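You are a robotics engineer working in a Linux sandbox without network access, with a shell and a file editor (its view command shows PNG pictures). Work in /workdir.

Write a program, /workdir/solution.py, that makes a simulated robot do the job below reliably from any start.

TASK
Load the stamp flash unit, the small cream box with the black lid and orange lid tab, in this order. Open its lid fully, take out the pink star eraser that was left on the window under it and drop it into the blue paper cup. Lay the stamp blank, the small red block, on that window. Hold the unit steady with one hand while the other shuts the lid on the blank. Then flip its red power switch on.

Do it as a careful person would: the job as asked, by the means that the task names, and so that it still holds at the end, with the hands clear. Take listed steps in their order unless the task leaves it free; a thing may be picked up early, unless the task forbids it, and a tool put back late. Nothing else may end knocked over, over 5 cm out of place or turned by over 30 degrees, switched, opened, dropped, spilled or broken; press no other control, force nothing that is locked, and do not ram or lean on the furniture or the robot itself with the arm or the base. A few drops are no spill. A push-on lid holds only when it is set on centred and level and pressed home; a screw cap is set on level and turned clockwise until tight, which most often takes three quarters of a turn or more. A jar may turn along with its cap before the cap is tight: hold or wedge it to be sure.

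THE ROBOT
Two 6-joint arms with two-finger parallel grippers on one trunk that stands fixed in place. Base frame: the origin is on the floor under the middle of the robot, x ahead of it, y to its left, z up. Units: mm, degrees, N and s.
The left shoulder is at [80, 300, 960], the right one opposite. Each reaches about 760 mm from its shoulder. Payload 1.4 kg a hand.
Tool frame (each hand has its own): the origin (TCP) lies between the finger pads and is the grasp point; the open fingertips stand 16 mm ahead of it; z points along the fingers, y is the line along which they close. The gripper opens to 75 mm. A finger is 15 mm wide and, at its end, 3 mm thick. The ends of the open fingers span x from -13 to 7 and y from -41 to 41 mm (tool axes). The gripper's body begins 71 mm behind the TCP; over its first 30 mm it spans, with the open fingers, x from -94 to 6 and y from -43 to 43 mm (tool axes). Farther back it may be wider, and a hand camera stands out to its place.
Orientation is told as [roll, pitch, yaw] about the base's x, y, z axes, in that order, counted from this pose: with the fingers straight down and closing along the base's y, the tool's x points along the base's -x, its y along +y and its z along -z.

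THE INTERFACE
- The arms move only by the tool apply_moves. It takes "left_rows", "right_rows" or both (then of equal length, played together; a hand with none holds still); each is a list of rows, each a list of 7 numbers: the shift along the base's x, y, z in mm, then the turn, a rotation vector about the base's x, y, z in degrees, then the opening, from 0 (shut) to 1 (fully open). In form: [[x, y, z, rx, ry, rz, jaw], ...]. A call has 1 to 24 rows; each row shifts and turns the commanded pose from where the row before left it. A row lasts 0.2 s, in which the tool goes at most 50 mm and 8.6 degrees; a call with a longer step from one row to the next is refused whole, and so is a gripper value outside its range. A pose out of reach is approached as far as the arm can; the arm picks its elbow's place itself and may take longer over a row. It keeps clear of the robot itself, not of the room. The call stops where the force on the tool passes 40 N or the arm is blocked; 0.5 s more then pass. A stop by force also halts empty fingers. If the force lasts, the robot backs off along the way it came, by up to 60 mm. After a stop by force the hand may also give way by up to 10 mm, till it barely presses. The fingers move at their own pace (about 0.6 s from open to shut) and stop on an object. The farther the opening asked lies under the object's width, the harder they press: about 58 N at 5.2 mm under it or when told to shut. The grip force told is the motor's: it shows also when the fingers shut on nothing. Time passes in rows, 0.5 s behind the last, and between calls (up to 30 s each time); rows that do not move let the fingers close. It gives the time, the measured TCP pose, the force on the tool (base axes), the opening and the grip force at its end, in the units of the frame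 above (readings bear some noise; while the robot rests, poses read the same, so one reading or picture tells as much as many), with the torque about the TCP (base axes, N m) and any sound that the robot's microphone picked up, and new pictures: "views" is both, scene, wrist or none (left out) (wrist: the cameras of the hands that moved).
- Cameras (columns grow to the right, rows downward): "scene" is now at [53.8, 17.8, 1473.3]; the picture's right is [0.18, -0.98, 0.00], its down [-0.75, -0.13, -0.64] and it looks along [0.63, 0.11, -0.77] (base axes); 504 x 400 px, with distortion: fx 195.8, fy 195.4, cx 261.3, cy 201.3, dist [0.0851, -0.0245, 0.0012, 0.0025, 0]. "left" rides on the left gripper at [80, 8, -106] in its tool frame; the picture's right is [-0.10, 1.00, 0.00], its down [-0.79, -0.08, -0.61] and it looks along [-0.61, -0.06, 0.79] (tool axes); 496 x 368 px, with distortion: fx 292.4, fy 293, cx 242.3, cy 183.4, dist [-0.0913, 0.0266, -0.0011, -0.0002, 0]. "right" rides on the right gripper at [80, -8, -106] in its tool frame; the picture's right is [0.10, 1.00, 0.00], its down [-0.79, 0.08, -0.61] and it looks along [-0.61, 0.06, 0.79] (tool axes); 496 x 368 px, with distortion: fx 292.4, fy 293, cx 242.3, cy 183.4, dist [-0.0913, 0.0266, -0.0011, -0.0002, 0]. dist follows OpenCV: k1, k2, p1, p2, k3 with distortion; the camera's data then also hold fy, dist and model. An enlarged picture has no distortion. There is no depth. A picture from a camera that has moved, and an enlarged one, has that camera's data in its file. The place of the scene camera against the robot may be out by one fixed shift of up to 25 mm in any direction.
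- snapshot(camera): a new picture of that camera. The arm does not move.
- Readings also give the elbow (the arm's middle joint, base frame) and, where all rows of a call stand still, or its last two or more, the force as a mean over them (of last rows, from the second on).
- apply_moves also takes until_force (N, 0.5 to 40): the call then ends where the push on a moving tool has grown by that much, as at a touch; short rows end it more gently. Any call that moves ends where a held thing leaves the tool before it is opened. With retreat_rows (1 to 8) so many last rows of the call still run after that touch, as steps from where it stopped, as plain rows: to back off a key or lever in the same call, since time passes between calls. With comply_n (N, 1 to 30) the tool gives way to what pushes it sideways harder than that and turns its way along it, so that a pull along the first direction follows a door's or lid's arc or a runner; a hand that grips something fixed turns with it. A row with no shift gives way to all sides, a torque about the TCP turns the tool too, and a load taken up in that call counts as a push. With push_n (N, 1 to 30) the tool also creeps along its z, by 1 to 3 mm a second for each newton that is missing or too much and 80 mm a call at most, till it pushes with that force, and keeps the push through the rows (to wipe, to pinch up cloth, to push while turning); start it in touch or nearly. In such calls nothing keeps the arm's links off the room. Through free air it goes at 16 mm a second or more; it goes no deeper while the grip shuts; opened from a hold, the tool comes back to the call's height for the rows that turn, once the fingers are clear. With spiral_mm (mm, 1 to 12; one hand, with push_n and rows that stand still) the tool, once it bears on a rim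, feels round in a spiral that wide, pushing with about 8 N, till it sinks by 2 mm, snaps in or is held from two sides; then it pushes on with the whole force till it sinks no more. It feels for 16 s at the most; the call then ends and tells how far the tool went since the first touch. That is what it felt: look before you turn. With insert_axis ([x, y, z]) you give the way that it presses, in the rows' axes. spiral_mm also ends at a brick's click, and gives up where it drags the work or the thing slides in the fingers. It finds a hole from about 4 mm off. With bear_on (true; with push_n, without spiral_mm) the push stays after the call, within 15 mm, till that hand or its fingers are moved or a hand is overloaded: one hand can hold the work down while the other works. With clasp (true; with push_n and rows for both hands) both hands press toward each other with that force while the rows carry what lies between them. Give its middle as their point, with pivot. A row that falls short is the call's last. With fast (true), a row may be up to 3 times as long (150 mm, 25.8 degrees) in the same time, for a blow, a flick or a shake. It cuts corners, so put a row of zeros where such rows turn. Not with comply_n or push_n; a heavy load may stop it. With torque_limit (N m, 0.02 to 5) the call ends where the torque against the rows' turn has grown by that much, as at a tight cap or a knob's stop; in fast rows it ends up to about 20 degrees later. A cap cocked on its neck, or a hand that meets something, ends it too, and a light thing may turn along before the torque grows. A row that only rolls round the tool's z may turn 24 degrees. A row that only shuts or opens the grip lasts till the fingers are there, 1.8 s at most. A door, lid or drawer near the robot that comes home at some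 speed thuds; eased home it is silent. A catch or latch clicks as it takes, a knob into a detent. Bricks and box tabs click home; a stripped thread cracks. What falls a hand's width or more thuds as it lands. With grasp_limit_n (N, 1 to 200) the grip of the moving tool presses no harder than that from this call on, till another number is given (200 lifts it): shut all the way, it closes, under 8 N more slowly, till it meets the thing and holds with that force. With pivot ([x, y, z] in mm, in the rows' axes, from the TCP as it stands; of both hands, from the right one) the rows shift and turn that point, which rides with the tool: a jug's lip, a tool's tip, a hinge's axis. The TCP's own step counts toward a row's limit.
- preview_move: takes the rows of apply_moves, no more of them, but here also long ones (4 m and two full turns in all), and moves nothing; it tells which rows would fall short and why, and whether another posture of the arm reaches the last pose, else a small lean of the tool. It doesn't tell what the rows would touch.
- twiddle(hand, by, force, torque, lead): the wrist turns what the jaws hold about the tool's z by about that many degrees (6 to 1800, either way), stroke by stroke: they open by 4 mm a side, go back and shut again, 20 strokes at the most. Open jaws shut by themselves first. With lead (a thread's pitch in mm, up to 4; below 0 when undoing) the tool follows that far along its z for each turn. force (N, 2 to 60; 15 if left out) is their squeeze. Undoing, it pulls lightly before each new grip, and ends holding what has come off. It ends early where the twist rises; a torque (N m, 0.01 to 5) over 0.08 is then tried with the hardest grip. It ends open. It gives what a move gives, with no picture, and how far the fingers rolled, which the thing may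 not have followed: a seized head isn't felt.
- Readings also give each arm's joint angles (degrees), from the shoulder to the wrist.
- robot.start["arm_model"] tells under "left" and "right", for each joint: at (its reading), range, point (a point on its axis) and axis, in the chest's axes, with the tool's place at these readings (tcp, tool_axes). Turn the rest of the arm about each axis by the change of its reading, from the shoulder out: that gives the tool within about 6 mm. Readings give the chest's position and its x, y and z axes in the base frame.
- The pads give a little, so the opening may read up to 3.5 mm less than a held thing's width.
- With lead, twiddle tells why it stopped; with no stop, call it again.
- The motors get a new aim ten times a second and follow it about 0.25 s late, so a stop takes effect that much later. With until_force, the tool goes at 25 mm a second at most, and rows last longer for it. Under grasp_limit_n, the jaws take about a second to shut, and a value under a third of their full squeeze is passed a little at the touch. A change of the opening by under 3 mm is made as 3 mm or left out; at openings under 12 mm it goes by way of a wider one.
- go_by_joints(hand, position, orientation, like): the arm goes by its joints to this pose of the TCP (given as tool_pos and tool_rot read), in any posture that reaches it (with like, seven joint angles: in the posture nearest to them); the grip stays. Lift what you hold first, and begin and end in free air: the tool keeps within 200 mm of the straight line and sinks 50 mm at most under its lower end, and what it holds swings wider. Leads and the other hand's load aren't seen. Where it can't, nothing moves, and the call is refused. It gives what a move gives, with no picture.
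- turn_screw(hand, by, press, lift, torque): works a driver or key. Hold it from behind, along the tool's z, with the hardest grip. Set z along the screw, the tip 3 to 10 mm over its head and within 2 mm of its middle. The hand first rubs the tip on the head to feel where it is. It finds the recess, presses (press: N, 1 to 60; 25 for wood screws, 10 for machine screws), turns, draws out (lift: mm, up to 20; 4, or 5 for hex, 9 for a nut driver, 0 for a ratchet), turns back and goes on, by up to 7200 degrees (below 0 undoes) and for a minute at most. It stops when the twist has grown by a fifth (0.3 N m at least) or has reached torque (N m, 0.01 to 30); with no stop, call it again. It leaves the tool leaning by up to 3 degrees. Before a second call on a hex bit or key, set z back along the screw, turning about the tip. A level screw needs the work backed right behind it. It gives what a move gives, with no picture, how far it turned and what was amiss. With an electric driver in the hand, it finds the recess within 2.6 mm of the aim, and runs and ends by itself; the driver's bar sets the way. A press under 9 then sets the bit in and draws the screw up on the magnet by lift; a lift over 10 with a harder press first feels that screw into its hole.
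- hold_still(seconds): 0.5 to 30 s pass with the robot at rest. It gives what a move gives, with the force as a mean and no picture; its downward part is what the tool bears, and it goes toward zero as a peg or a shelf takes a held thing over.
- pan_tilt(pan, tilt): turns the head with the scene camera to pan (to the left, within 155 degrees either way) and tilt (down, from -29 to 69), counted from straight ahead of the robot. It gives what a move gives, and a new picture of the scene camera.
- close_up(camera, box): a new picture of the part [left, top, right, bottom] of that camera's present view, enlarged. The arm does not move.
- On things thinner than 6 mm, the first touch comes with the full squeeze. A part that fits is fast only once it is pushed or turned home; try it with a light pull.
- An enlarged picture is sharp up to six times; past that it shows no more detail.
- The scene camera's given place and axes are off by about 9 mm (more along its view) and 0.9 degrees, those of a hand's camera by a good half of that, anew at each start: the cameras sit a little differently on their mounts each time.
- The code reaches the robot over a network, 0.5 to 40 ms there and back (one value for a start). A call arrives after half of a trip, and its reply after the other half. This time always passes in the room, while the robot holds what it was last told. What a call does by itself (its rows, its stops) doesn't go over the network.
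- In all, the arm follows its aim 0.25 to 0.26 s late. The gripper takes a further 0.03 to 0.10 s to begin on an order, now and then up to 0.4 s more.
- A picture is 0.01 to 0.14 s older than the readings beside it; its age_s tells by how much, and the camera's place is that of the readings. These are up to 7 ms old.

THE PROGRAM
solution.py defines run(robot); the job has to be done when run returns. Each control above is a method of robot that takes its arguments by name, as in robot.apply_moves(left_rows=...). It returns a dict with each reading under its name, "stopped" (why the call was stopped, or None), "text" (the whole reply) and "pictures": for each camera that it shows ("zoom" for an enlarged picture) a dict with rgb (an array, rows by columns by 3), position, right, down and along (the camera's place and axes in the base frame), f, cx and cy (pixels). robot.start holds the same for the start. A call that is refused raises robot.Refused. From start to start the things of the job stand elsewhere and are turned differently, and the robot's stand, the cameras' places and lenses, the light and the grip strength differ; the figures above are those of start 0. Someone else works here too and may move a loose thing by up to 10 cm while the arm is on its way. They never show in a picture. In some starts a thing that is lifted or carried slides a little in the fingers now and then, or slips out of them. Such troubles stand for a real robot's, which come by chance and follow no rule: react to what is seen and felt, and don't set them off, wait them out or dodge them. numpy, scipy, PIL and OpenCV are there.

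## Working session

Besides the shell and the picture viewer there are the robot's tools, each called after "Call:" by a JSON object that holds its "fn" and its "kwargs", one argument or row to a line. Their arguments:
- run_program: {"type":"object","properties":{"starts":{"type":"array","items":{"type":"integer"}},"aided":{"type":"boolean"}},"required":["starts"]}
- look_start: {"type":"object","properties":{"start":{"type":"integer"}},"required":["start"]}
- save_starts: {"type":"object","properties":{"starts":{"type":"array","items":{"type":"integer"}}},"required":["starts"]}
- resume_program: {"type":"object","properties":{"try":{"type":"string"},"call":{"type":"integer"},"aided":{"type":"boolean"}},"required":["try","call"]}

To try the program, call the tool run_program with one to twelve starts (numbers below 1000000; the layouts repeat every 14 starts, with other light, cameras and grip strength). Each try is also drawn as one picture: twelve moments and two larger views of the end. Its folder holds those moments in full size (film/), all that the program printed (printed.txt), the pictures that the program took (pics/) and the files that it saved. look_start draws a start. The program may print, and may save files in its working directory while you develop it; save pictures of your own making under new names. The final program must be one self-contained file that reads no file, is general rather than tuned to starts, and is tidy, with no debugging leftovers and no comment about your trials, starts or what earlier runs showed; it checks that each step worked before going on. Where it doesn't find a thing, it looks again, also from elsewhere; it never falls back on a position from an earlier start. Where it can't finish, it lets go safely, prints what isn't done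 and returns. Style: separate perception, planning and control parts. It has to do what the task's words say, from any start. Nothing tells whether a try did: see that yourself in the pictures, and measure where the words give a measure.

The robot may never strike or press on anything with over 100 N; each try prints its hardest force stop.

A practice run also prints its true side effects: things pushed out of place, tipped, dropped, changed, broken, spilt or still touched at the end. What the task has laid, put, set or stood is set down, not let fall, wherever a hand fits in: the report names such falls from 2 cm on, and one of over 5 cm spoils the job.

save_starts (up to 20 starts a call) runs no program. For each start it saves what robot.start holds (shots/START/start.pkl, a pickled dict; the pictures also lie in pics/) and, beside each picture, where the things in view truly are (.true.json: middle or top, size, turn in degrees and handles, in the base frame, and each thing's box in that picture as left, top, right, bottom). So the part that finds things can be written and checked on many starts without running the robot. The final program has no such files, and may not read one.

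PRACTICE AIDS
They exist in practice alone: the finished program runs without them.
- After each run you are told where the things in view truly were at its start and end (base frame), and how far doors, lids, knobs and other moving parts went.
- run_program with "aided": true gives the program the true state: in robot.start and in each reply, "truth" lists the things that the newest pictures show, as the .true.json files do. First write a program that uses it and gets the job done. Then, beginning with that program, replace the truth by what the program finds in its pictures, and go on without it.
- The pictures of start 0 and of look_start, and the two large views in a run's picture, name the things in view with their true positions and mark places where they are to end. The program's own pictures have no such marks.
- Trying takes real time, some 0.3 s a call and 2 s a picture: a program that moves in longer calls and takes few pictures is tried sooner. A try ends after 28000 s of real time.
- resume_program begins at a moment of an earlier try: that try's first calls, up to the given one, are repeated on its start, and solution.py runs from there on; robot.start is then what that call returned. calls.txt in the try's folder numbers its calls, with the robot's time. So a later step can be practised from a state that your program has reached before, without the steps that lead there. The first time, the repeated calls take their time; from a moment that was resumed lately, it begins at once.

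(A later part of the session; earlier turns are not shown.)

```bash
cd /workdir; cat src/c_fitting.py src/d_finding.py
```

```text
# ======================================================================================================
# Perception: pictures, and fitting shapes to their edges
# ======================================================================================================


class View:
    """A picture with its camera. free marks the pixels that the robot's own hand leaves open."""

    def __init__(self, picture):
        axes = np.array([picture["right"], picture["down"], picture["along"]], float).T
        self.pose = Pose(picture["position"], Rotation.from_matrix(axes).as_matrix())
        self.rgb = np.asarray(picture["rgb"])
        self.size = np.array(self.rgb.shape[1::-1])
        self.focal = np.array([picture["f"], picture.get("fy", picture["f"])], float)
        self.centre = np.array([picture["cx"], picture["cy"]], float)
        self.distortion = np.array(picture.get("dist", np.zeros(5)), float)
        self.free = np.ones(self.rgb.shape[:2], bool)
        self.channels = {}

    def seen_from(self, pose):
        view = copy.copy(self)
        view.pose = pose
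        return view

    def project(self, points):
        own = self.pose.local(points)
        x, y = (np.clip(own[..., k] / np.maximum(own[..., 2], 1.0), -2, 2) for k in (0, 1))
        k1, k2, p1, p2, _ = self.distortion
        r2 = np.minimum(x * x + y * y, 2.5)
        gain = 1 + k1 * r2 + k2 * r2 * r2
        return np.stack([x * gain + 2 * p1 * x * y + p2 * (r2 + 2 * x * x),
                         y * gain + p1 * (r2 + 2 * y * y) + 2 * p2 * x * y], -1) * self.focal + self.centre

    def rays(self, pixels):
        pixels = (np.asarray(pixels, float) - self.centre) / self.focal
        flat = cv2.undistortPoints(pixels.reshape(-1, 1, 2), np.eye(3), self.distortion).reshape(-1, 2)
        return direction(np.c_[flat, np.ones(len(flat))] @ self.pose.R.T).reshape(pixels.shape[:-1] + (3,))

    def on_level(self, pixels, height):
        """Where the pixels' rays meet the level plane at that height."""
        rays = self.rays(pixels)
        return self.pose.p + rays * ((height - self.pose.p[2]) / np.minimum(rays[..., 2:], -1e-3))

    def shows(self, pixels, border=3):
        inside = ((pixels >= border) & (pixels <= self.size - 1 - border)).all(-1)
        column, row = np.moveaxis(np.clip(np.round(pixels), 0, self.size - 1).astype(int), -1, 0)
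        return inside & self.free[row, column]

    def channel(self, shade, blur):
        """Contrast of logarithms, so that its steps depend little on the light."""
        if (shade, blur) not in self.channels:
            logs = np.log(cv2.GaussianBlur(self.rgb.astype(np.float32), (0, 0), blur) + 25)
            self.channels[shade, blur] = logs @ np.array(SHADES[shade], np.float32)
        return self.channels[shade, blur]

    def sample(self, shade, points):
        """The channel's values where these points appear."""
        pixels = self.project(points)
        return map_coordinates(self.channel(shade, 0.6), [pixels[..., 1], pixels[..., 0]], order=1, mode="nearest")


SHADES = {"dark": (-1 / 3, -1 / 3, -1 / 3), "orange": (1, -0.5, -0.5), "red": (1, -1, 0), "pale": (-2, 0, 2),
          "blue": (-1, 0, 1), "pink": (0.4, -1, 0.6)}


class Outline:
    """Points on the visible silhouettes of some parts, with their pixels and outward picture normals."""

    def __init__(self, view, parts, step):
        found = [(np.zeros((0, 3)), np.zeros(0, int), np.zeros((0, 2)), np.zeros((0, 2)))]
        for index, part in enumerate(parts):
            edges = part.outline(part.pose.local(view.pose.p), step) if part.shade else []
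            if not edges:
                continue
            own, normals, tangents = (np.vstack(a) for a in zip(*edges))
            points = part.pose.at(own)
            pixels = view.project(points)
            across = direction(view.project(part.pose.at(own + tangents)) - pixels)[:, ::-1] * [-1, 1]
            across *= np.sign(((view.project(part.pose.at(own + normals)) - pixels) * across).sum(1))[:, None]
            keep = ((pixels > 3) & (pixels < view.size - 4)).all(1)
            for other in parts:
                if other is not part:
                    keep &= ~other.hides(view.pose.p, points)
            found.append((own[keep], np.full(keep.sum(), index), pixels[keep], across[keep]))
        self.own, self.part, self.pixels, self.normals = (np.concatenate(a) for a in zip(*found))
        self.shades = np.array([str(part.shade) for part in parts])[self.part]
        self.names = np.array([part.name for part in parts])[self.part]

    def reproject(self, view, parts):
        axes, places = (np.array([getattr(part.pose, k) for part in parts])[self.part] for k in "Rp")
        return view.project(np.einsum("nij,nj->ni", axes, self.own) + places)

    def nearest_edges(self, view, reach, blur):
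        """The pixel and the strength of the best edge across each point."""
        steps = np.arange(-reach - 1, reach + 1.01, 0.5)
        probes = self.pixels[:, None] + steps[:, None] * self.normals[:, None]
        profile = np.zeros(probes.shape[:2])
        for shade in np.unique(self.shades):
            on = self.shades == shade
            profile[on] = map_coordinates(view.channel(shade, blur), [probes[on, :, 1], probes[on, :, 0]],
                                          order=1, mode="nearest")
        drop, steps = (profile[:, :-4] - profile[:, 4:]) * max(blur, 1), steps[2:-2]
        drop = np.where((self.shades == "pale")[:, None], np.abs(drop), drop) * view.shows(probes[:, 2:-2], 0)
        best = np.clip((drop * (1 - 0.3 * (steps / reach) ** 2)).argmax(1), 1, len(steps) - 2)
        before, peak, after = (drop[np.arange(len(best)), best + k] for k in (-1, 0, 1))
        offset = steps[best] + 0.5 * np.clip(0.5 * (before - after) / np.minimum(before - 2 * peak + after, -1e-6), -1, 1)
        return self.pixels + self.normals * offset[:, None], peak * (before > 0) * (after > 0)

    def likely_shifts(self, view, reach, count):
        """The shifts of the whole outline, within reach pixels, that lay it best on the picture's edges."""
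        stride = max(1, reach // 20)
        blur, grid, pad = 1.5 * stride, np.arange(-reach, reach + 1, stride), reach + 2
        score, free = np.zeros((len(grid), len(grid))), np.pad(view.free, pad)
        for shade in np.unique(self.shades):
            on = self.shades == shade
            down, right = (np.pad(g, pad) * free * blur * 4 for g in np.gradient(view.channel(shade, blur)))
            for (column, row), (nx, ny) in zip(np.round(self.pixels[on]).astype(int) + pad, self.normals[on]):
                near = np.s_[row - reach:row + reach + 1:stride, column - reach:column + reach + 1:stride]
                drop, askew = -(right[near] * nx + down[near] * ny), np.abs(right[near] * ny - down[near] * nx)
                score += np.clip((0.7 * np.abs(drop) if shade == "pale" else drop) - askew, 0, 0.4)
        for _ in range(count):
            i, j = np.unravel_index(score.argmax(), score.shape)
            score[max(0, i - 4):i + 5, max(0, j - 4):j + 5] = 0
            yield np.array([grid[j], grid[i]], float)


class Fit:
    """Fits parameters so that the parts' outlines lie on the picture's edges.

    model(x) gives the view and the parts for the parameters x, whose prior mean is zero. spread holds
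    their prior standard deviations, or a square root of their covariance.
    """

    STAGES = ((14, 2.5), (10, 2.0), (6, 1.2), (4, 0.8), (3, 0.8))

    def __init__(self, model, spread, reach, step=5.0, guesses=3):
        self.root = np.diag(spread).astype(float) if np.ndim(spread) == 1 else spread
        self.model, self.step = (lambda z: model(self.root @ z)), step
        start = np.zeros(self.root.shape[1])
        self.x, self.covariance, self.score, self.matched = self.root @ start, self.root @ self.root.T, 0.0, {}
        view, parts = self.model(start)
        outline = Outline(view, parts, step)
        if len(outline.part) < 8:
            return
        self.refine(start, [stage for stage in self.STAGES if stage[0] <= reach])
        for shift in outline.likely_shifts(view, reach, guesses):
            weights = np.full(len(outline.part), 0.02)
            self.refine(self.solve(start, outline, outline.pixels + shift, weights, 30)[0],
                        [stage for stage in self.STAGES if stage[0] <= reach])

    def solve(self, z, outline, targets, weights, slack):
        def misses(at):
            return ((outline.reproject(*self.model(at)) - targets) * outline.normals).sum(1)

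        miss, change = misses(z), np.zeros(len(z))
        slopes = np.stack([(misses(z + d) - miss) / 0.01 for d in np.eye(len(z)) * 0.01], 1)
        for scale, power in ((3, 1), (1, 1), (1, 2), (1, 2), (1, 2), (1, 2)):
            trust = weights / (1 + ((miss + slopes @ change) / (slack * scale)) ** 2) ** power
            information = slopes.T @ (slopes * trust[:, None]) + np.eye(len(z))
            change = -np.linalg.solve(information, slopes.T @ (trust * miss) + z)
        return z + change, miss + slopes @ change, information

    def refine(self, z, stages):
        for reach, blur in stages:
            view, parts = self.model(z)
            outline = Outline(view, parts, self.step)
            if len(outline.part) < 8:
                return
            targets, strength = outline.nearest_edges(view, reach, blur)
            weights = np.clip(strength / 0.15, 0, 1) * (strength > 0.03) * np.where(outline.shades == "pale", 0.3, 1)
            z, miss, information = self.solve(z, outline, targets, weights / 4, reach / 3)
        score = (weights * np.exp(-miss ** 2 / 2)).sum() - 0.25 * z @ z
        if score > self.score:
            self.x, self.score = self.root @ z, score
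            self.covariance = self.root @ np.linalg.inv(information) @ self.root.T
            shown, good = view.shows(outline.pixels), (np.abs(miss) < 1.3) & (strength > 0.04)
            self.matched = {name: (good[on].sum(), on.sum()) for name in np.unique(outline.names)
                            for on in [shown & (outline.names == name)]}

    def share(self, *names):
        """The share of these parts' visible outline (of all, if none is named) that lies on edges."""
        counts = [self.matched.get(name, (0, 0)) for name in names or self.matched]
        return sum(c[0] for c in counts) / max(sum(c[1] for c in counts), 4)




# ======================================================================================================
# Perception: finding the things
# ======================================================================================================

WORK_AREA = ((280, 940), (-620, 620))
USUAL_BENCH_HEIGHT = 880.0


class Thing:
    """A loose thing. place lies under its middle on its support; rest tells which of its sides is down."""

    def __init__(self, name, shape, size, period, rests=(Pose(),)):
        self.name, self.shape, self.size, self.period, self.rests = name, shape, size, period, rests
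        self.place, self.rest, self.shade = None, rests[0], shape(Pose())[0].shade

    @property
    def frame(self):
        return self.place @ self.rest

    def shifted(self, x):
        return self.place.moved((x[0], x[1], 0), Z * x[2])

    def parts(self, x=(0, 0, 0)):
        return self.shape(self.shifted(x) @ self.rest)

    def corners(self):
        """The corners of the boxes round its parts, in its own frame."""
        signs = np.array(list(itertools.product((-1, 1), repeat=3)))
        return np.vstack([part.pose.at(signs * part.half) for part in self.shape(Pose())])

    def share(self, fit):
        return fit.share(*(part.name for part in self.shape(Pose())))


class Bench:
    """What is known about the things on the bench."""

    def __init__(self):
        self.unit, self.lid, self.lever = None, 0.0, LEVER_OFF
        self.cup = Thing("cup", cup_parts, 75, 1)
        self.eraser = Thing("eraser", eraser_parts, 30, 72)
        self.blank = Thing("blank", blank_parts, 42, 180,
                           (Pose(), Pose((0, 11.5, 15.3), turn(X * 90)), Pose((0, -11.5, 15.3), turn(X * -90)),
                            Pose((0, 0, 23), turn(X * 180))))

    def fixture(self, lid=None):
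        return unit_parts(self.unit, self.lid if lid is None else lid, self.lever)

    def loose(self, but=None):
        things = (self.cup, self.eraser, self.blank)
        return [part for thing in things if thing.place and thing is not but for part in thing.parts()]

    def obstacles(self, but=None):
        top = Box("bench", Pose(self.unit.p), (-900, -1200, -60), (900, 1200, 0))
        return [top, *self.fixture(), *self.loose(but)]

    def level_under(self, point):
        """The height of the surface under the point: the unit's top or the bench."""
        body = self.fixture()[0]
        return self.unit.p[2] + UNIT_TOP * (np.abs(self.unit.local(point)[:2]) < body.half[:2]).all()


def spots(view, shade, height, size, count):
    """Places on a level plane where a patch of that shade and size stands out, with their contrast."""
    cell, found = 4.0, []
    grid = np.stack(np.meshgrid(*(np.arange(*span, cell) for span in WORK_AREA), [height]), -1)[:, :, 0]
    plan, shown = view.sample(shade, grid), view.shows(view.project(grid))
    contrast = (cv2.GaussianBlur(plan, (0, 0), size / 4 / cell) - cv2.GaussianBlur(plan, (0, 0), size / cell)) * shown
    while len(found) < count and contrast.max() > 0.06:
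        found.append((contrast.max(), grid.reshape(-1, 3)[contrast.argmax()]))
        contrast[norm(grid - found[-1][1]) < 1.2 * size] = 0
    return found


def unit_guesses(view):
    """Poses of the shut unit, likeliest first: an orange patch at a dark square on something pale."""
    lid = [(u, v, TAB[2]) for u in (-50, 0, 50) for v in (-32, 20, 75)]
    rim = [(-85, -40, 75), (-85, 10, 75), (-85, -78, 75), (-40, -82, 75), (85, -30, 75), (85, 20, 75)]

    def likeness(unit):
        dark = np.percentile(view.sample("dark", unit.at(lid)), 20) - np.median(view.sample("dark", unit.at(rim)))
        orange = view.sample("orange", unit.at([TAB]))[0] - np.median(view.sample("orange", unit.at(rim)))
        return min(dark, orange) + 0.2 * dark

    turns = [turn(Z * yaw) for yaw in range(0, 360, 5)]
    guesses = [max((Pose(spot - R @ TAB, R) for R in turns), key=likeness)
               for _, spot in spots(view, "orange", USUAL_BENCH_HEIGHT + TAB[2], 45, 14)]
    return sorted(guesses, key=likeness, reverse=True)[:3]


def fit_unit(view, bench, lid_angles):
    """Updates the unit's place and its lid's angle from a picture. Tells whether it matched."""
    def model(lid):
        return lambda x: (view, unit_parts(bench.unit.moved((x[0], x[1], 0), Z * x[2]), lid + x[3], bench.lever)
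                          + blinds(bench.loose()))

    for lid in lid_angles:
        fit = Fit(model(lid), [45, 45, 8, 6], 140)
        if fit.share() > 0.65 and fit.share("lid", "tab") > 0.55:
            bench.unit, bench.lid = bench.unit.moved((fit.x[0], fit.x[1], 0), Z * fit.x[2]), lid + fit.x[3]
            return True
    return False


def fit_lever(view, bench):
    """Updates the angle of the switch's lever from a picture. Tells whether it matched."""
    def model(lever):
        return lambda x: (view, unit_parts(bench.unit.moved(x[:3]), bench.lid, lever + x[3]))

    fits = {lever: Fit(model(lever), [1.5, 1.5, 1.5, 8], 14, 2.0, 1) for lever in (LEVER_OFF, 0, LEVER_ON)}
    lever, fit = max(fits.items(), key=lambda entry: entry[1].share("lever"))
    if fit.share("lever") > 0.55:
        bench.lever = lever + fit.x[3]
    return fit.share("lever") > 0.55


def fit_thing(view, bench, thing, spot):
    """Looks for the thing near a spot on its support, in every turn and on each side. Tells whether it is there."""
    trial, screens, found = copy.copy(thing), blinds(bench.fixture()), []
    for trial.rest in thing.rests:
        for yaw in range(0, thing.period, 24):
            trial.place = Pose(spot, turn(Z * yaw))
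            fit = Fit(lambda x: (view, trial.parts(x) + screens), [12, 12, 15], 40, 3.0, 1)
            found.append((fit.share() - 0.03 * (trial.rest is not thing.rests[0]), trial.shifted(fit.x), trial.rest))
    share, place, rest = max(found, key=lambda entry: entry[0])
    if share > 0.68:
        thing.place, thing.rest = place, rest
    return share > 0.68


def locate(thing, bench, view, enlarge):
    """Finds a loose thing on the bench or on the unit. enlarge(point, radius) gives a closer picture."""
    middle, candidates = 0.7 * thing.corners()[:, 2].max(), []
    for level in bench.unit.p[2] + np.array([0, UNIT_TOP]):
        for contrast, spot in spots(view, thing.shade, level + middle, thing.size, 10):
            hidden = any(part.hides(view.pose.p, spot[None])[0] for part in bench.fixture())
            if not hidden and abs(bench.level_under(spot) - level) < 1:
                expected = thing.place is not None and norm(spot - thing.place.p) < 50
                candidates.append((contrast + expected, spot))
    for _, spot in sorted(candidates, key=lambda entry: -entry[0])[:5]:
        if fit_thing(enlarge(spot, 60 + thing.size), bench, thing, spot - Z * middle):
            return True
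    return False


def pink_in_cup(view, cup):
    """Whether something much redder than the cup shows through its mouth."""
    grid = np.stack(np.meshgrid(np.arange(-40, 41), np.arange(-40, 41), [CUP_HEIGHT]), -1).reshape(-1, 3)
    mouth = cup.place.at(grid[norm(grid[:, :2]) < CUP_RADIUS - 3])
    redness = view.sample("red", mouth[view.shows(view.project(mouth))])
    return len(redness) > 500 and (redness > np.percentile(redness, 25) + 0.4).sum() > 30


def on_window(bench, thing):
    """Whether the thing lies wholly on the window."""
    corners = bench.unit.local(thing.frame.at(thing.corners())) - WINDOW
    return abs(corners[:, 2].min()) < 3 and (np.abs(corners[:, :2]) < WINDOW_HALF).all()
```

```bash
cd /workdir; cat src/f_arm.py src/g_planning.py
```

```text
class Arm:
    """The kinematics of one arm."""

    JOINTS = [0, 1, 3, 4, 5, 6]
    STIFFNESS = np.array([1400, 1400, 1400, 350, 250, 250])  # N mm a degree
    FRICTION = np.array([0.18, 0.6, 0.38, 0.22, 0.15, 0.2])  # degrees by which a moving joint trails

    def __init__(self, start, side):
        model = start["arm_model"][side]
        chest = Pose(start["chest position"], np.array(start["chest axes"], float).T)
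        self.home, self.limits = np.array(model["at"])[self.JOINTS], np.array(model["range"])[self.JOINTS]
        self.points = chest.at(np.array(model["point"])[self.JOINTS])
        self.axes = direction(np.array(model["axis"])[self.JOINTS] @ chest.R.T)
        self.tool = chest @ Pose(model["tcp"], Rotation.from_matrix(np.array(model["tool_axes"]).T).as_matrix())

    def chain(self, joints):
        """The tool's pose, and a point on each joint's axis with that axis."""
        R, p, points, axes = np.eye(3), np.zeros(3), [], []
        for point, axis, angle in zip(self.points, self.axes, joints - self.home):
            points.append(R @ point + p)
            axes.append(R @ axis)
            step = turn(axis * angle)
            R, p = R @ step, p + R @ (point - step @ point)
        return Pose(p, R) @ self.tool, np.array(points), np.array(axes)

    def forward(self, joints):
        return self.chain(joints)[0]

    def azimuth(self, point):
        """The heading of the arm's plane when the tool is at that point."""
        return heading(np.asarray(point) - self.points[0])

    def levers(self, joints):
        """How far the tool moves for a radian of each joint."""
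        pose, points, axes = self.chain(joints)
        return np.cross(axes, pose.p - points)

    def give(self, joints, force):
        """How far the soft joints have to be commanded beyond their place for the tool to exert a force."""
        return self.levers(joints) @ force / self.STIFFNESS

    def wrist_turn(self, joints, shift):
        """The bend of the wrist that comes nearest to shifting the tool so, above all in height."""
        weights = np.array([1, 1, 2])
        bend = np.linalg.lstsq((self.levers(joints)[3:5] * weights).T, shift * weights, rcond=None)[0]
        return np.r_[0, 0, 0, np.clip(np.degrees(bend), -3, 3), 0]

    def seed(self, goal):
        return np.array([self.azimuth(goal.p) * self.axes[0, 2], 35, 60, 35, 90, 0])

    def inverse(self, goal, seed):
        """Joint angles for the goal, near the seed, and by how much they miss it (mm)."""
        joints = np.array(seed, float)
        for _ in range(40):
            pose, points, axes = self.chain(joints)
            miss = np.r_[goal.p - pose.p, 200 * np.radians(turn_between(pose.R, goal.R))]
            if norm(miss) < 0.1:
                break
            slopes = np.r_[np.cross(axes, pose.p - points).T, 200 * axes.T]
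            step = np.degrees(np.linalg.solve(slopes.T @ slopes + 25 * np.eye(6), slopes.T @ miss))
            joints = joints + step * min(1, 20 / np.abs(step).max())
            joints[2] = max(joints[2], 12)
        return joints, norm(miss)




FULL_GAP = 75.0
FINGERTIP = np.array([6.5, 0.0, 16.0])
FORK_RADIUS, FORK_DEPTH, FORK_GAP = 110.0, 17.0, 30.0
SUPPORTS = ("bench", "body", "window")
Grasp = namedtuple("Grasp", "hand pose width release_tilt")


def hand_points(side, gap):
    """Points on the hull of the fingers, the gripper's body, the wrist and the camera (tool frame)."""
    def line(*corners):
        corners = np.array(corners, float)
        return np.vstack([np.linspace(a, b, int(norm(b - a) / 10) + 2) for a, b in zip(corners, corners[1:])])

    def block(low, high):
        grid = np.stack(np.meshgrid(*(np.linspace(a, b, int((b - a) / 22) + 2) for a, b in zip(low, high))), -1)
        return grid[(np.isclose(grid, low) | np.isclose(grid, high)).any(-1)]

    finger = np.vstack([line((6.5, 24, -72), (6.5, 24, -52), (6.5, 6.5, -10.5), (6.5, 2, 16), (-8.4, 2, 13),
                             (-60, 2, -42), (-70, 2, -72)), line((6.5, 0, 16), (6.5, 0, -72))]) + Y * gap / 2
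    camera = np.array([88, 9 * SIDES[side], -117])
    return np.vstack([finger, finger * [1, -1, 1], block((-94, -43, -101), (6, 43, -71)),
                      block((-80, -36, -210), (-8, 36, -123)), block(camera - 14, camera + 14),
                      line((6, 0, -125), camera - Z * 8)])


class Sweep:
    """The room that a moving hand takes up, with a margin."""

    name = "hand"

    def __init__(self, points, margin):
        self.tree, self.margin = cKDTree(points), margin

    def distance(self, points):
        return self.tree.query(points)[0] - self.margin


def clearance(points, pose, obstacles, touching=()):
    """The least distance to the obstacles. The fingers' ends may come near the parts named in touching."""
    placed, behind = pose.at(points), points[:, 2] < -45
    return min((part.distance(placed[behind] if part.name in touching else placed).min() for part in obstacles),
               default=1000.0)


def effort(hand, pose, points, obstacles, touching=()):
    """How awkward a pose is, from the arm's stretch and the room round the hand; infinite if impossible."""
    room = clearance(points, pose, obstacles, touching)
    joints = hand.joints_for(pose, margin=4) if room > 1 else None
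    if joints is None:
        return np.inf
    return max(0, 48 - joints[2]) ** 2 / 25 + max(0, 16 - room) ** 2 / 8


def cheapest(options, what):
    cost, choice = min(options, key=lambda option: option[0], default=(np.inf, None))
    if not np.isfinite(cost):
        raise Trouble(f"found no way to {what}")
    return choice


def tilt_of(pose):
    return np.degrees(np.arccos(-pose.R[2, 2]))


def tip_pose(point, azimuth, tilt):
    """The tool pose that puts the fingers' lowest corner at the point."""
    R = pointing(azimuth, tilt)
    return Pose(point - R @ FINGERTIP, R)


def grip_pose(point, azimuth, tilt):
    """The tool pose whose pads are centred just above the point."""
    return tip_pose(point + turn(Z * azimuth) @ X * np.clip(0.3 * (tilt - 36), -5, 12), azimuth, tilt)


def hover(pose, height=42.0):
    return pose.moved(Z * height - 0.35 * height * pose.R[:, 2] * [1, 1, 0])


def plan_route(hand, goal, points, obstacles):
    """Motor angles to the goal; the arm is raised at the shoulder as far as it takes to pass the obstacles."""
    start, end = hand.aim, hand.joints_for(goal, margin=0)
    if end is None:
        raise Trouble(f"the {hand.side} hand cannot reach {np.round(goal.p)}")

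    def room(pose):
        return clearance(points, pose, obstacles)

    def free(joints, slope):
        pose = hand.pose_at(joints)
        return room(pose) > min(28, *(at_end - 2 + slope * norm(pose.p - place) for place, at_end in ends))

    ends, up = [(pose.p, room(pose)) for pose in (hand.pose_at(start), goal)], -np.eye(6)[1]
    lifts = sorted(itertools.product((0, 2.5, 5, 8, 12, 17, 23), repeat=2), key=sum)
    for slope, (first, last) in itertools.product((0.4, 0.12, 0), lifts):
        route = [start, start + up * first, end + up * last, end]
        if all(free(joints, slope) for a, b in zip(route, route[1:])
               for joints in np.linspace(a, b, int(np.abs(b - a).max() / 2) + 2)):
            return route[1:]
    raise Trouble(f"found no free way for the {hand.side} hand")


def plan_outlook(hand, bench):
    """A pose well clear of the unit from which the hand's camera sees it."""
    azimuth, points = hand.arm.azimuth(bench.unit.p), hand_points(hand.side, FULL_GAP)
    spot = bench.unit.p + turn(Z * azimuth) @ [-165, 0, 175]
    poses = ((tilt, Pose(spot, pointing(azimuth, tilt))) for tilt in range(35, 71, 5))
    return cheapest(((effort(hand, pose, points, bench.obstacles()) + tilt / 2, pose) for tilt, pose in poses),
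                    "look at the unit")


def plan_peek(hand, bench, target, elevation):
    """A pose from which the hand's camera looks down on the target at that angle."""
    azimuth, points, options = hand.arm.azimuth(target), hand_points(hand.side, FULL_GAP), []
    eye = target + turn(Z * azimuth) @ turn(Y * elevation) @ [-270, 0, 0]
    for tilt, roll in itertools.product(range(10, 66, 10), range(-105, 106, 35)):
        R = pointing(azimuth, tilt) @ turn(Z * roll)
        pose = Pose(eye - R @ hand.mount.p, R)
        right, down, along = (pose @ hand.mount).local(target)
        if abs(right) < 0.7 * along and -0.5 * along < down < -0.1 * along:
            options.append((effort(hand, pose, points, bench.obstacles()) + abs(roll) / 30, pose))
    return cheapest(options, "look from above")


def plan_fork(hands, bench):
    """The hand that swings the lid, and which side edge of the lid (-1 or 1) it takes between its fingers."""
    def cost(hand, edge):
        points = hand_points(hand.side, FORK_GAP)
        return sum(effort(hand, fork_pose(hand, bench.unit, edge, angle, depth), points, bench.obstacles()[:1])
                   for angle in (0, 50, LID_OPEN + 5) for depth in (-45, FORK_DEPTH))

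    return cheapest(((cost(hand, edge), (hand, edge)) for hand in hands for edge in (-1, 1)), "reach the lid")


def fork_pose(hand, unit, edge, angle, depth):
    """The fingers astride a side edge of the lid, dipping a little so that the lower one clears the body."""
    lid = lid_frame(unit, angle)
    point = lid.at((edge * (LID_HALF_WIDTH - depth + 8), -FORK_RADIUS, 1.5))
    R = lid.R @ np.array([Y, -edge * Z, -edge * X]).T
    swerve = np.clip(wrap(hand.arm.azimuth(point) - heading(R[:, 2])), -12, 12) * np.sin(np.radians(angle))
    R = turn(Z * swerve) @ turn(-edge * unit.R[:, 1] * 12 * np.cos(np.radians(angle))) @ R
    return Pose(point - R[:, 2] * 8, R)


def loose_fork_gap(angle):
    """The opening that slips on and off the lid; when it is shut, the body leaves less room under it."""
    return FORK_GAP + (7 if angle < 15 else 16)


def fork_angle(unit, pose):
    """The angle round the hinge at which the fingers' ends stand."""
    _, back, up = unit.local(pose.at(Z * 8)) - HINGE
    return np.degrees(np.arctan2(up, -back) - 1.5 / FORK_RADIUS)


def plan_hold(hand, bench, other, edge):
    """Where the shut fingers bear on the unit's top, clear of the swinging lid and of the other hand."""
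    angles, fork = np.arange(-4, 70, 6), hand_points(other.side, FORK_GAP + 10)
    swept = [fork_pose(other, bench.unit, edge, a, d).at(fork) for a in angles for d in (-45, -15, FORK_DEPTH)]
    obstacles = [*bench.obstacles(), Sweep(np.vstack(swept), 12),
                 *(part for angle in angles[1:8] for part in bench.fixture(angle)[1:3])]
    points, options = hand_points(hand.side, 0), []
    for u, swerve, tilt in itertools.product((-70, -62, -54, -48), range(-15, 46, 10), range(40, 76, 5)):
        spot = bench.unit.at((u, -73, UNIT_TOP))
        pose = tip_pose(spot, hand.arm.azimuth(spot) + swerve * -SIDES[hand.side], tilt)
        options.append((effort(hand, pose, points, obstacles, SUPPORTS) + (swerve / 25) ** 2 + tilt / 15, pose))
    return cheapest(options, "hold the unit")


def plan_flip(hands, bench):
    """The hand, and its pose with one open finger under the lever and the other above the unit's top."""
    spot, options = bench.unit.at(SWITCH + [0, -18, -24]), []
    obstacles = [part for part in bench.obstacles() if part.name not in ("lever", "plate", "display")]
    for hand, side, swerve, tilt in itertools.product(hands, (-1, 1), range(-30, 31, 6), (62, 65, 68, 71)):
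        R = pointing(bench.unit.yaw + 90 + swerve, tilt) @ turn(Z * 90 * side)
        pose = Pose(spot - R @ [-1, -np.sign(R[2, 1]) * FULL_GAP / 2, 9], R)
        cost = sum(effort(hand, at, hand_points(hand.side, FULL_GAP), obstacles, ("body",))
                   for at in (pose, drawn_back(pose, 35)))
        options.append((cost + (swerve / 10) ** 2 + ((tilt - 68) / 4) ** 2, (hand, pose)))
    return cheapest(options, "reach the switch")


def drawn_back(pose, distance):
    return pose.moved(-distance * pose.R[:, 2])


def grips(thing):
    """The headings from which a hand can take the thing, with the width between the jaws."""
    if thing.name == "eraser":
        return [(thing.place.yaw + 90 + 36 * k, 34.0) for k in range(10)]
    extent = np.ptp(thing.rest.at(thing.corners()), axis=0)
    return [(thing.place.yaw + 90 * k, extent[1 - k % 2]) for k in range(4)]


def open_gap(width):
    return min(width + 26, FULL_GAP)


def plan_grasp(hands, bench, thing, target):
    """The hand and grasp with which the thing can be taken and let go just above the target."""
    obstacles, options, tilts = bench.obstacles(but=thing), [], np.arange(20, 86, 5)
    spot = thing.place.p + Z * (2 if thing is bench.eraser else 5)
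    for hand in hands:
        points = hand_points(hand.side, 60)
        releases = [grip_pose(target + Z * 6, hand.arm.azimuth(target), tilt) for tilt in tilts]
        arrival = np.array([effort(hand, pose, points, obstacles, (*SUPPORTS, "cup")) for pose in releases])
        for azimuth, width in grips(thing) if np.isfinite(arrival).any() else ():
            swerve, points = wrap(azimuth - hand.arm.azimuth(spot)), hand_points(hand.side, open_gap(width))
            for tilt in tilts if abs(swerve) < 62 else ():
                pose, ends = grip_pose(spot, azimuth, tilt), arrival + ((tilts - tilt) / 9) ** 2
                cost = effort(hand, pose, points, obstacles, SUPPORTS) + ends.min()
                if np.isfinite(cost):
                    cost += effort(hand, hover(pose), points, obstacles) / 2 + (swerve / 25) ** 2 + width / 15
                    options.append((cost + ((tilt - 40) / 15) ** 2, Grasp(hand, pose, width, tilts[ends.argmin()])))
    return cheapest(options, f"take the {thing.name} there")


def release_pose(hand, thing, hold, target, tilt):
    """The tool pose that has the held thing's middle above the target and its lowest corner level with it."""
    R = pointing(hand.arm.azimuth(target), tilt)
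    corners = Pose(R=R).at(hold.at(thing.corners()))
    return Pose(target - [*corners[:, :2].mean(0), corners[:, 2].min()], R)


def drop_pose(hand, bench, thing, hold, tilt):
    """The lowest tool pose above the cup's rim that leaves the hand room, tilted about as wished."""
    points, obstacles, options = hand_points(hand.side, 60), bench.obstacles(but=thing), []
    for height, change in itertools.product(range(14, 55, 8), range(-10, 31, 5)):
        pose = release_pose(hand, thing, hold, bench.cup.place.at(Z * (CUP_HEIGHT + height)), tilt + change)
        options.append((effort(hand, pose, points, obstacles) + height / 2 + (change / 9) ** 2, pose))
    return cheapest(options, "reach the cup")


def can_carry(hands, bench, thing, target):
    try:
        return bool(plan_grasp(hands, bench, thing, target))
    except Trouble:
        return False
```

```bash
cd /workdir; cat src/h_control.py
```

```text
# ======================================================================================================
# Control: the head and the hands
# ======================================================================================================

GRIP_FORCE = 30.0


class Rig:
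    """The link to the robot. It keeps the newest readings and counts the clicks that were heard."""

    def __init__(self, robot):
        self.robot, self.state, self.clicks = robot, robot.start, 0

    def call(self, control, **arguments):
        try:
            reply = getattr(self.robot, control)(**arguments)
        except self.robot.Refused as refusal:
            raise Trouble(f"{control} was refused: {refusal}") from refusal
        if "left_tool_pos" in reply:
            self.state = reply
        self.clicks += "click" in str(reply.get("heard"))
        return reply


class Head:
    """The scene camera. error (a shift and a turn) corrects the pose that is given for it."""

    AIMS = ((0.0, 45.0), (25.0, 38.0), (-25.0, 38.0), (0.0, 60.0))

    def __init__(self, rig):
        self.rig, self.error, self.aim, self.wide = rig, np.zeros(6), None, None

    def corrected(self, view):
        return view.seen_from(view.pose.moved(self.error[:3], self.error[3:]))

    def turn_to(self, aim):
        self.aim, self.wide = aim, View(self.rig.call("pan_tilt", pan=aim[0], tilt=aim[1])["pictures"]["scene"])

    def look(self):
        return self.corrected(View(self.rig.call("snapshot", camera="scene")["pictures"]["scene"]))

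    def enlarge(self, point, radius):
        wide = self.corrected(self.wide)
        half = np.clip(radius * wide.focal[0] / wide.pose.local(point)[2], 20, 180) * np.array([1, 0.8])
        middle = np.clip(wide.project(point), half, wide.size - half - 1)
        box = [int(edge) for edge in (*(middle - half), *(middle + half))]
        return self.corrected(View(self.rig.call("close_up", camera="scene", box=box)["pictures"]["zoom"]))

    def find_unit(self):
        """The shut unit's pose, or None. As the unit stands level on the bench, it also levels the camera."""
        for guess in unit_guesses(self.look()):
            view = self.enlarge(guess.at(Z * 60), 230)
            fit = Fit(lambda x: (view.seen_from(view.pose.moved(Z * x[0], (x[1], x[2], 0))),
                                 unit_parts(guess.moved(x[3:6], Z * x[6]), 0, LEVER_OFF)), [16, 1, 1, 30, 30, 5, 8], 80, 3.0)
            if fit.share() > 0.65:
                self.error = self.error + [0, 0, *fit.x[:3], 0]
                return guess.moved(fit.x[3:6], Z * fit.x[6])
        return None

    def align(self, bench):
        """Corrects the camera's pose by the unit, after the head has turned."""
        view = self.enlarge(bench.unit.at(Z * 100), 270)
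        fit = Fit(lambda x: (view.seen_from(view.pose.moved(x[:3], x[3:])), bench.fixture()), [8, 8, 8, 0.7, 0.7, 0.7], 50, 3.0)
        if fit.share() > 0.65:
            self.error = self.error + fit.x


class Hand:
    """One arm, moved in true poses. bias (six joint offsets and a shift) tells these from the readings."""

    BIAS_SPREAD = np.array([1.0, 1.0, 1.5, 2.5, 2.5, 3.0, 16, 16, 10])
    BIAS_DRIFT = np.array([0.2, 0.15, 0.2, 0.3, 0.3, 0.4, 0.7, 0.7, 0.7])

    def __init__(self, rig, side):
        self.rig, self.side, self.arm = rig, side, Arm(rig.state, side)
        self.bias, self.covariance, self.last_fix = np.zeros(9), np.diag(self.BIAS_SPREAD ** 2), self.reading
        self.mount = self.reading.inverse() @ View(rig.state["pictures"][side]).pose
        self.opening, self.parked, self.load, self.hold, self.held_gap = FULL_GAP, False, None, None, None
        self.anchor(np.zeros(6))

    def read(self, name):
        return np.array(self.rig.state[f"{self.side}_{name}"], float)

    @property
    def reading(self):
        turned = Rotation.from_euler("xyz", self.read("tool_rot"), degrees=True).as_matrix()
        return Pose(self.read("tool_pos"), turned @ FINGERS_DOWN)

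    @property
    def joints(self):
        return self.arm.inverse(self.reading, self.read("joint angles")[Arm.JOINTS])[0]

    @property
    def gap(self):
        return float(self.read("finger_gap"))

    @property
    def pose(self):
        return self.pose_at(self.joints)

    def pose_at(self, joints, change=0.0):
        bias = self.bias + change
        return self.arm.forward(joints + bias[:6]).moved(bias[6:])

    def joints_for(self, goal, seed=None, margin=0.0):
        """The motor angles that bring the tool to the goal, or None."""
        seed = self.arm.seed(goal) if seed is None else seed + self.bias[:6]
        joints, miss = self.arm.inverse(goal.moved(-self.bias[6:]), seed)
        joints = joints - self.bias[:6]
        inside = (joints > self.arm.limits[:, 0] + margin).all() and (joints < self.arm.limits[:, 1] - margin).all()
        return joints if miss < 1 and inside and joints[2] > 17 + margin else None

    def reach(self, goal):
        joints = self.joints_for(goal, self.aim)
        if joints is None:
            raise Trouble(f"the {self.side} hand cannot reach {np.round(goal.p)}")
        return joints

    def hull(self):
        """Points on the hand and on what it holds (tool frame)."""
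        points = hand_points(self.side, max(self.gap, self.opening))
        return np.vstack([points, self.hold.at(self.load.corners())]) if self.load else points

    def load_middle(self):
        return (self.pose @ self.hold).at(self.load.corners()).mean(0)

    # ---- moving

    def anchor(self, sense):
        """Aims at where the arm stands. sense tells which way each joint moved last, and so how it trails."""
        self.aim, self.sense, self.trim = self.joints, sense, np.zeros(6)
        self.command = self.aim + self.lead()

    def lead(self):
        return Arm.FRICTION * self.sense + self.trim

    def play(self, rows, **options):
        """Runs rows of shifts and turns; tells why they were cut short, if they were."""
        jaw, stop, self.parked = float(np.clip(self.opening / FULL_GAP, 0, 1)), None, False
        rows = [[*map(float, row), jaw] for row in rows]
        while rows and not stop:
            reply = self.rig.call("apply_moves", **{f"{self.side}_rows": rows[:24]}, **options)
            stop = reply["stopped"] or next((key for key in reply if key.startswith(f"{self.side} hand")), None)
            rows = rows[24:]
        if stop:
            self.rig.call("hold_still", seconds=0.8)
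            self.anchor(np.zeros(6))
        if self.load and self.gap < 0.6 * self.held_gap:
            name, self.load.place, self.load = self.load.name, None, None
            raise Trouble(f"the {name} slipped out of the fingers")
        return stop

    def drive(self, commands, pace):
        """Takes the command through a list of motor angles, easing in and out, at up to pace mm a row."""
        commands = np.array([self.command, *commands])
        fine = np.vstack([np.linspace(a, b, 6, endpoint=False) for a, b in zip(commands, commands[1:])] + [commands[-1:]])
        poses = [self.arm.forward(joints) for joints in fine]
        way = np.cumsum([0] + [max(norm(b.p - a.p) / pace, norm(turn_between(a.R, b.R)) / min(6.5, pace / 2.5), 1e-6)
                               for a, b in zip(poses, poses[1:])])
        steps = np.arange(int(np.ceil(way[-1])) + 1)
        speeds = np.minimum(np.minimum(steps, steps[::-1]) + 0.5, 1)
        marks = np.r_[0, np.cumsum(speeds)] / speeds.sum() * way[-1]
        poses = [self.arm.forward(np.array([np.interp(mark, way, angles) for angles in fine.T])) for mark in marks]
        self.command = commands[-1]
        return self.play([np.r_[b.p - a.p, turn_between(a.R, b.R)] for a, b in zip(poses, poses[1:])] + [np.zeros(6)] * 2)

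    def follow(self, route, pace):
        """Moves through a list of motor angles, with the command ahead by what friction holds each joint back."""
        commands = []
        for joints in route:
            self.sense = np.clip(self.sense + (joints - self.aim) / 0.15, -1, 1)
            commands += [self.aim + self.lead(), joints + self.lead()]
            self.aim = joints
        return self.drive(commands, pace)

    def expect_no(self, stop):
        if stop:
            raise Trouble(f"the {self.side} hand was stopped: {stop}")

    def travel(self, goal, obstacles):
        self.trim = np.zeros(6)
        self.expect_no(self.follow(plan_route(self, goal, self.hull(), obstacles), 22.0 if self.load else 32.0))
        self.anchor(self.sense)

    def slide(self, goal, pace=9.0):
        """Moves on a straight line."""
        start = self.pose_at(self.aim)
        pieces = int(norm(goal.p - start.p) / 25) + 1
        return self.follow([self.reach(start.towards(goal, (k + 1) / pieces)) for k in range(pieces)], pace)

    def settle(self, goal, tolerance=1.2):
        """Slides to the goal and takes out what is left of the way (in free air).

        Friction makes a large joint jump when it turns back, so these only go on; the wrist does the rest.
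        """
        self.expect_no(self.slide(goal))
        for _ in range(3):
            joints = self.joints
            change = (self.aim - joints) * ((self.aim - joints) * self.sense > 0) * [1, 1, 1, 0, 0, 0]
            change += self.arm.wrist_turn(joints, goal.p - self.pose_at(joints + change).p)
            if not tolerance < norm(self.pose_at(joints + change).p - self.pose.p) < 20:
                break
            self.trim = self.trim + change
            self.drive([self.aim + self.lead()], 9.0)
        if norm(self.pose.p - goal.p) > tolerance + 8:
            self.trim = np.zeros(6)
            raise Trouble(f"the {self.side} hand did not get to its place")

    def push(self, pose, force, pace=12.0):
        """Commands the pose, and as much beyond it as makes the soft arm exert the force there."""
        self.aim, self.sense, self.trim = self.reach(pose), np.zeros(6), np.zeros(6)
        command = np.clip(self.aim + self.arm.give(self.aim, force), *(self.arm.limits + [1, -1]).T)
        command[2] = max(command[2], 18)
        return self.drive([command], pace)

    def set_gap(self, gap, force=GRIP_FORCE):
        self.opening = gap
        self.play([np.zeros(6)], grasp_limit_n=force)
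        if abs(self.gap - gap) > 2:
            self.play([np.zeros(6)])

    def note_load(self, thing):
        """Notes that the fingers have shut on the thing, which centres it between them."""
        self.load, self.hold, self.held_gap = thing, self.pose.inverse() @ thing.frame, self.gap
        self.hold.p[1] -= self.hold.at(thing.corners())[:, 1].mean()

    def let_go(self, gap):
        self.load = None
        self.set_gap(gap)

    # ---- seeing

    def look(self):
        """A picture of the hand's camera, posed in the tool frame, with the fingers masked."""
        view = View(self.rig.call("snapshot", camera=self.side)["pictures"][self.side]).seen_from(self.mount)
        mask = np.zeros(view.free.shape, np.uint8)
        body = [(6.5, -62, -60), (6.5, 62, -60), (6.5, 62, -120), (6.5, -62, -120)]
        for shape in [body] + [Finger(side, self.gap).place(Finger.SHADOW) for side in (-1, 1)]:
            cv2.fillPoly(mask, [np.round(view.project(shape)).astype(np.int32)], 1)
        view.free = cv2.dilate(mask, np.ones((9, 9), np.uint8)) == 0
        return view

    def in_room(self, view):
        return view.seen_from(self.pose @ self.mount)

    def calibrate_mount(self):
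        """Finds how the camera sits on the hand from the outline of the open fingers."""
        view = View(self.rig.call("snapshot", camera=self.side)["pictures"][self.side])
        fingers = [Finger(side, self.gap) for side in (-1, 1)]
        fit = Fit(lambda x: (view.seen_from(self.mount.moved(x[:3], x[3:])), fingers), [5, 4, 5, 0.35, 0.35, 0.35], 30, 2.0)
        if fit.share() > 0.7:
            self.mount = self.mount.moved(fit.x[:3], fit.x[3:])
        return fit.share() > 0.7

    def doubt_bias(self):
        self.covariance = np.diag(self.BIAS_SPREAD ** 2)

    def fix(self, view, parts, spread, accept):
        """Fits the bias and the parameters of parts(x) to the picture. Gives the latter, or None if not accepted."""
        joints = self.joints

        def model(x):
            pose = self.pose_at(joints, x[:9])
            held = blinds(self.load.shape(pose @ self.hold)) if self.load else []
            return view.seen_from(pose @ self.mount), parts(x[9:]) + held

        moved, turned = norm(self.reading.p - self.last_fix.p), norm(turn_between(self.last_fix.R, self.reading.R))
        drift = self.BIAS_DRIFT * (1 + moved / 100 + turned / 50)
        root = np.diag(np.r_[np.zeros(9), spread])
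        root[:9, :9] = np.linalg.cholesky(self.covariance + np.diag(drift ** 2))
        fit = Fit(model, root, 60, 4.0)
        if not accept(fit):
            return None
        self.bias, self.covariance, self.last_fix = self.bias + fit.x[:9], fit.covariance[:9, :9], self.reading
        return fit.x[9:]

    def see_hold(self, view):
        """Notes how far the held thing has slid or turned between the pads."""
        fit = Fit(lambda x: (view, self.load.shape(self.hold.moved(x[:3], Y * x[3]))), [6, 1.5, 6, 9], 40, 2.0)
        if fit.share() > 0.6:
            self.hold = self.hold.moved(fit.x[:3], Y * fit.x[3])
```

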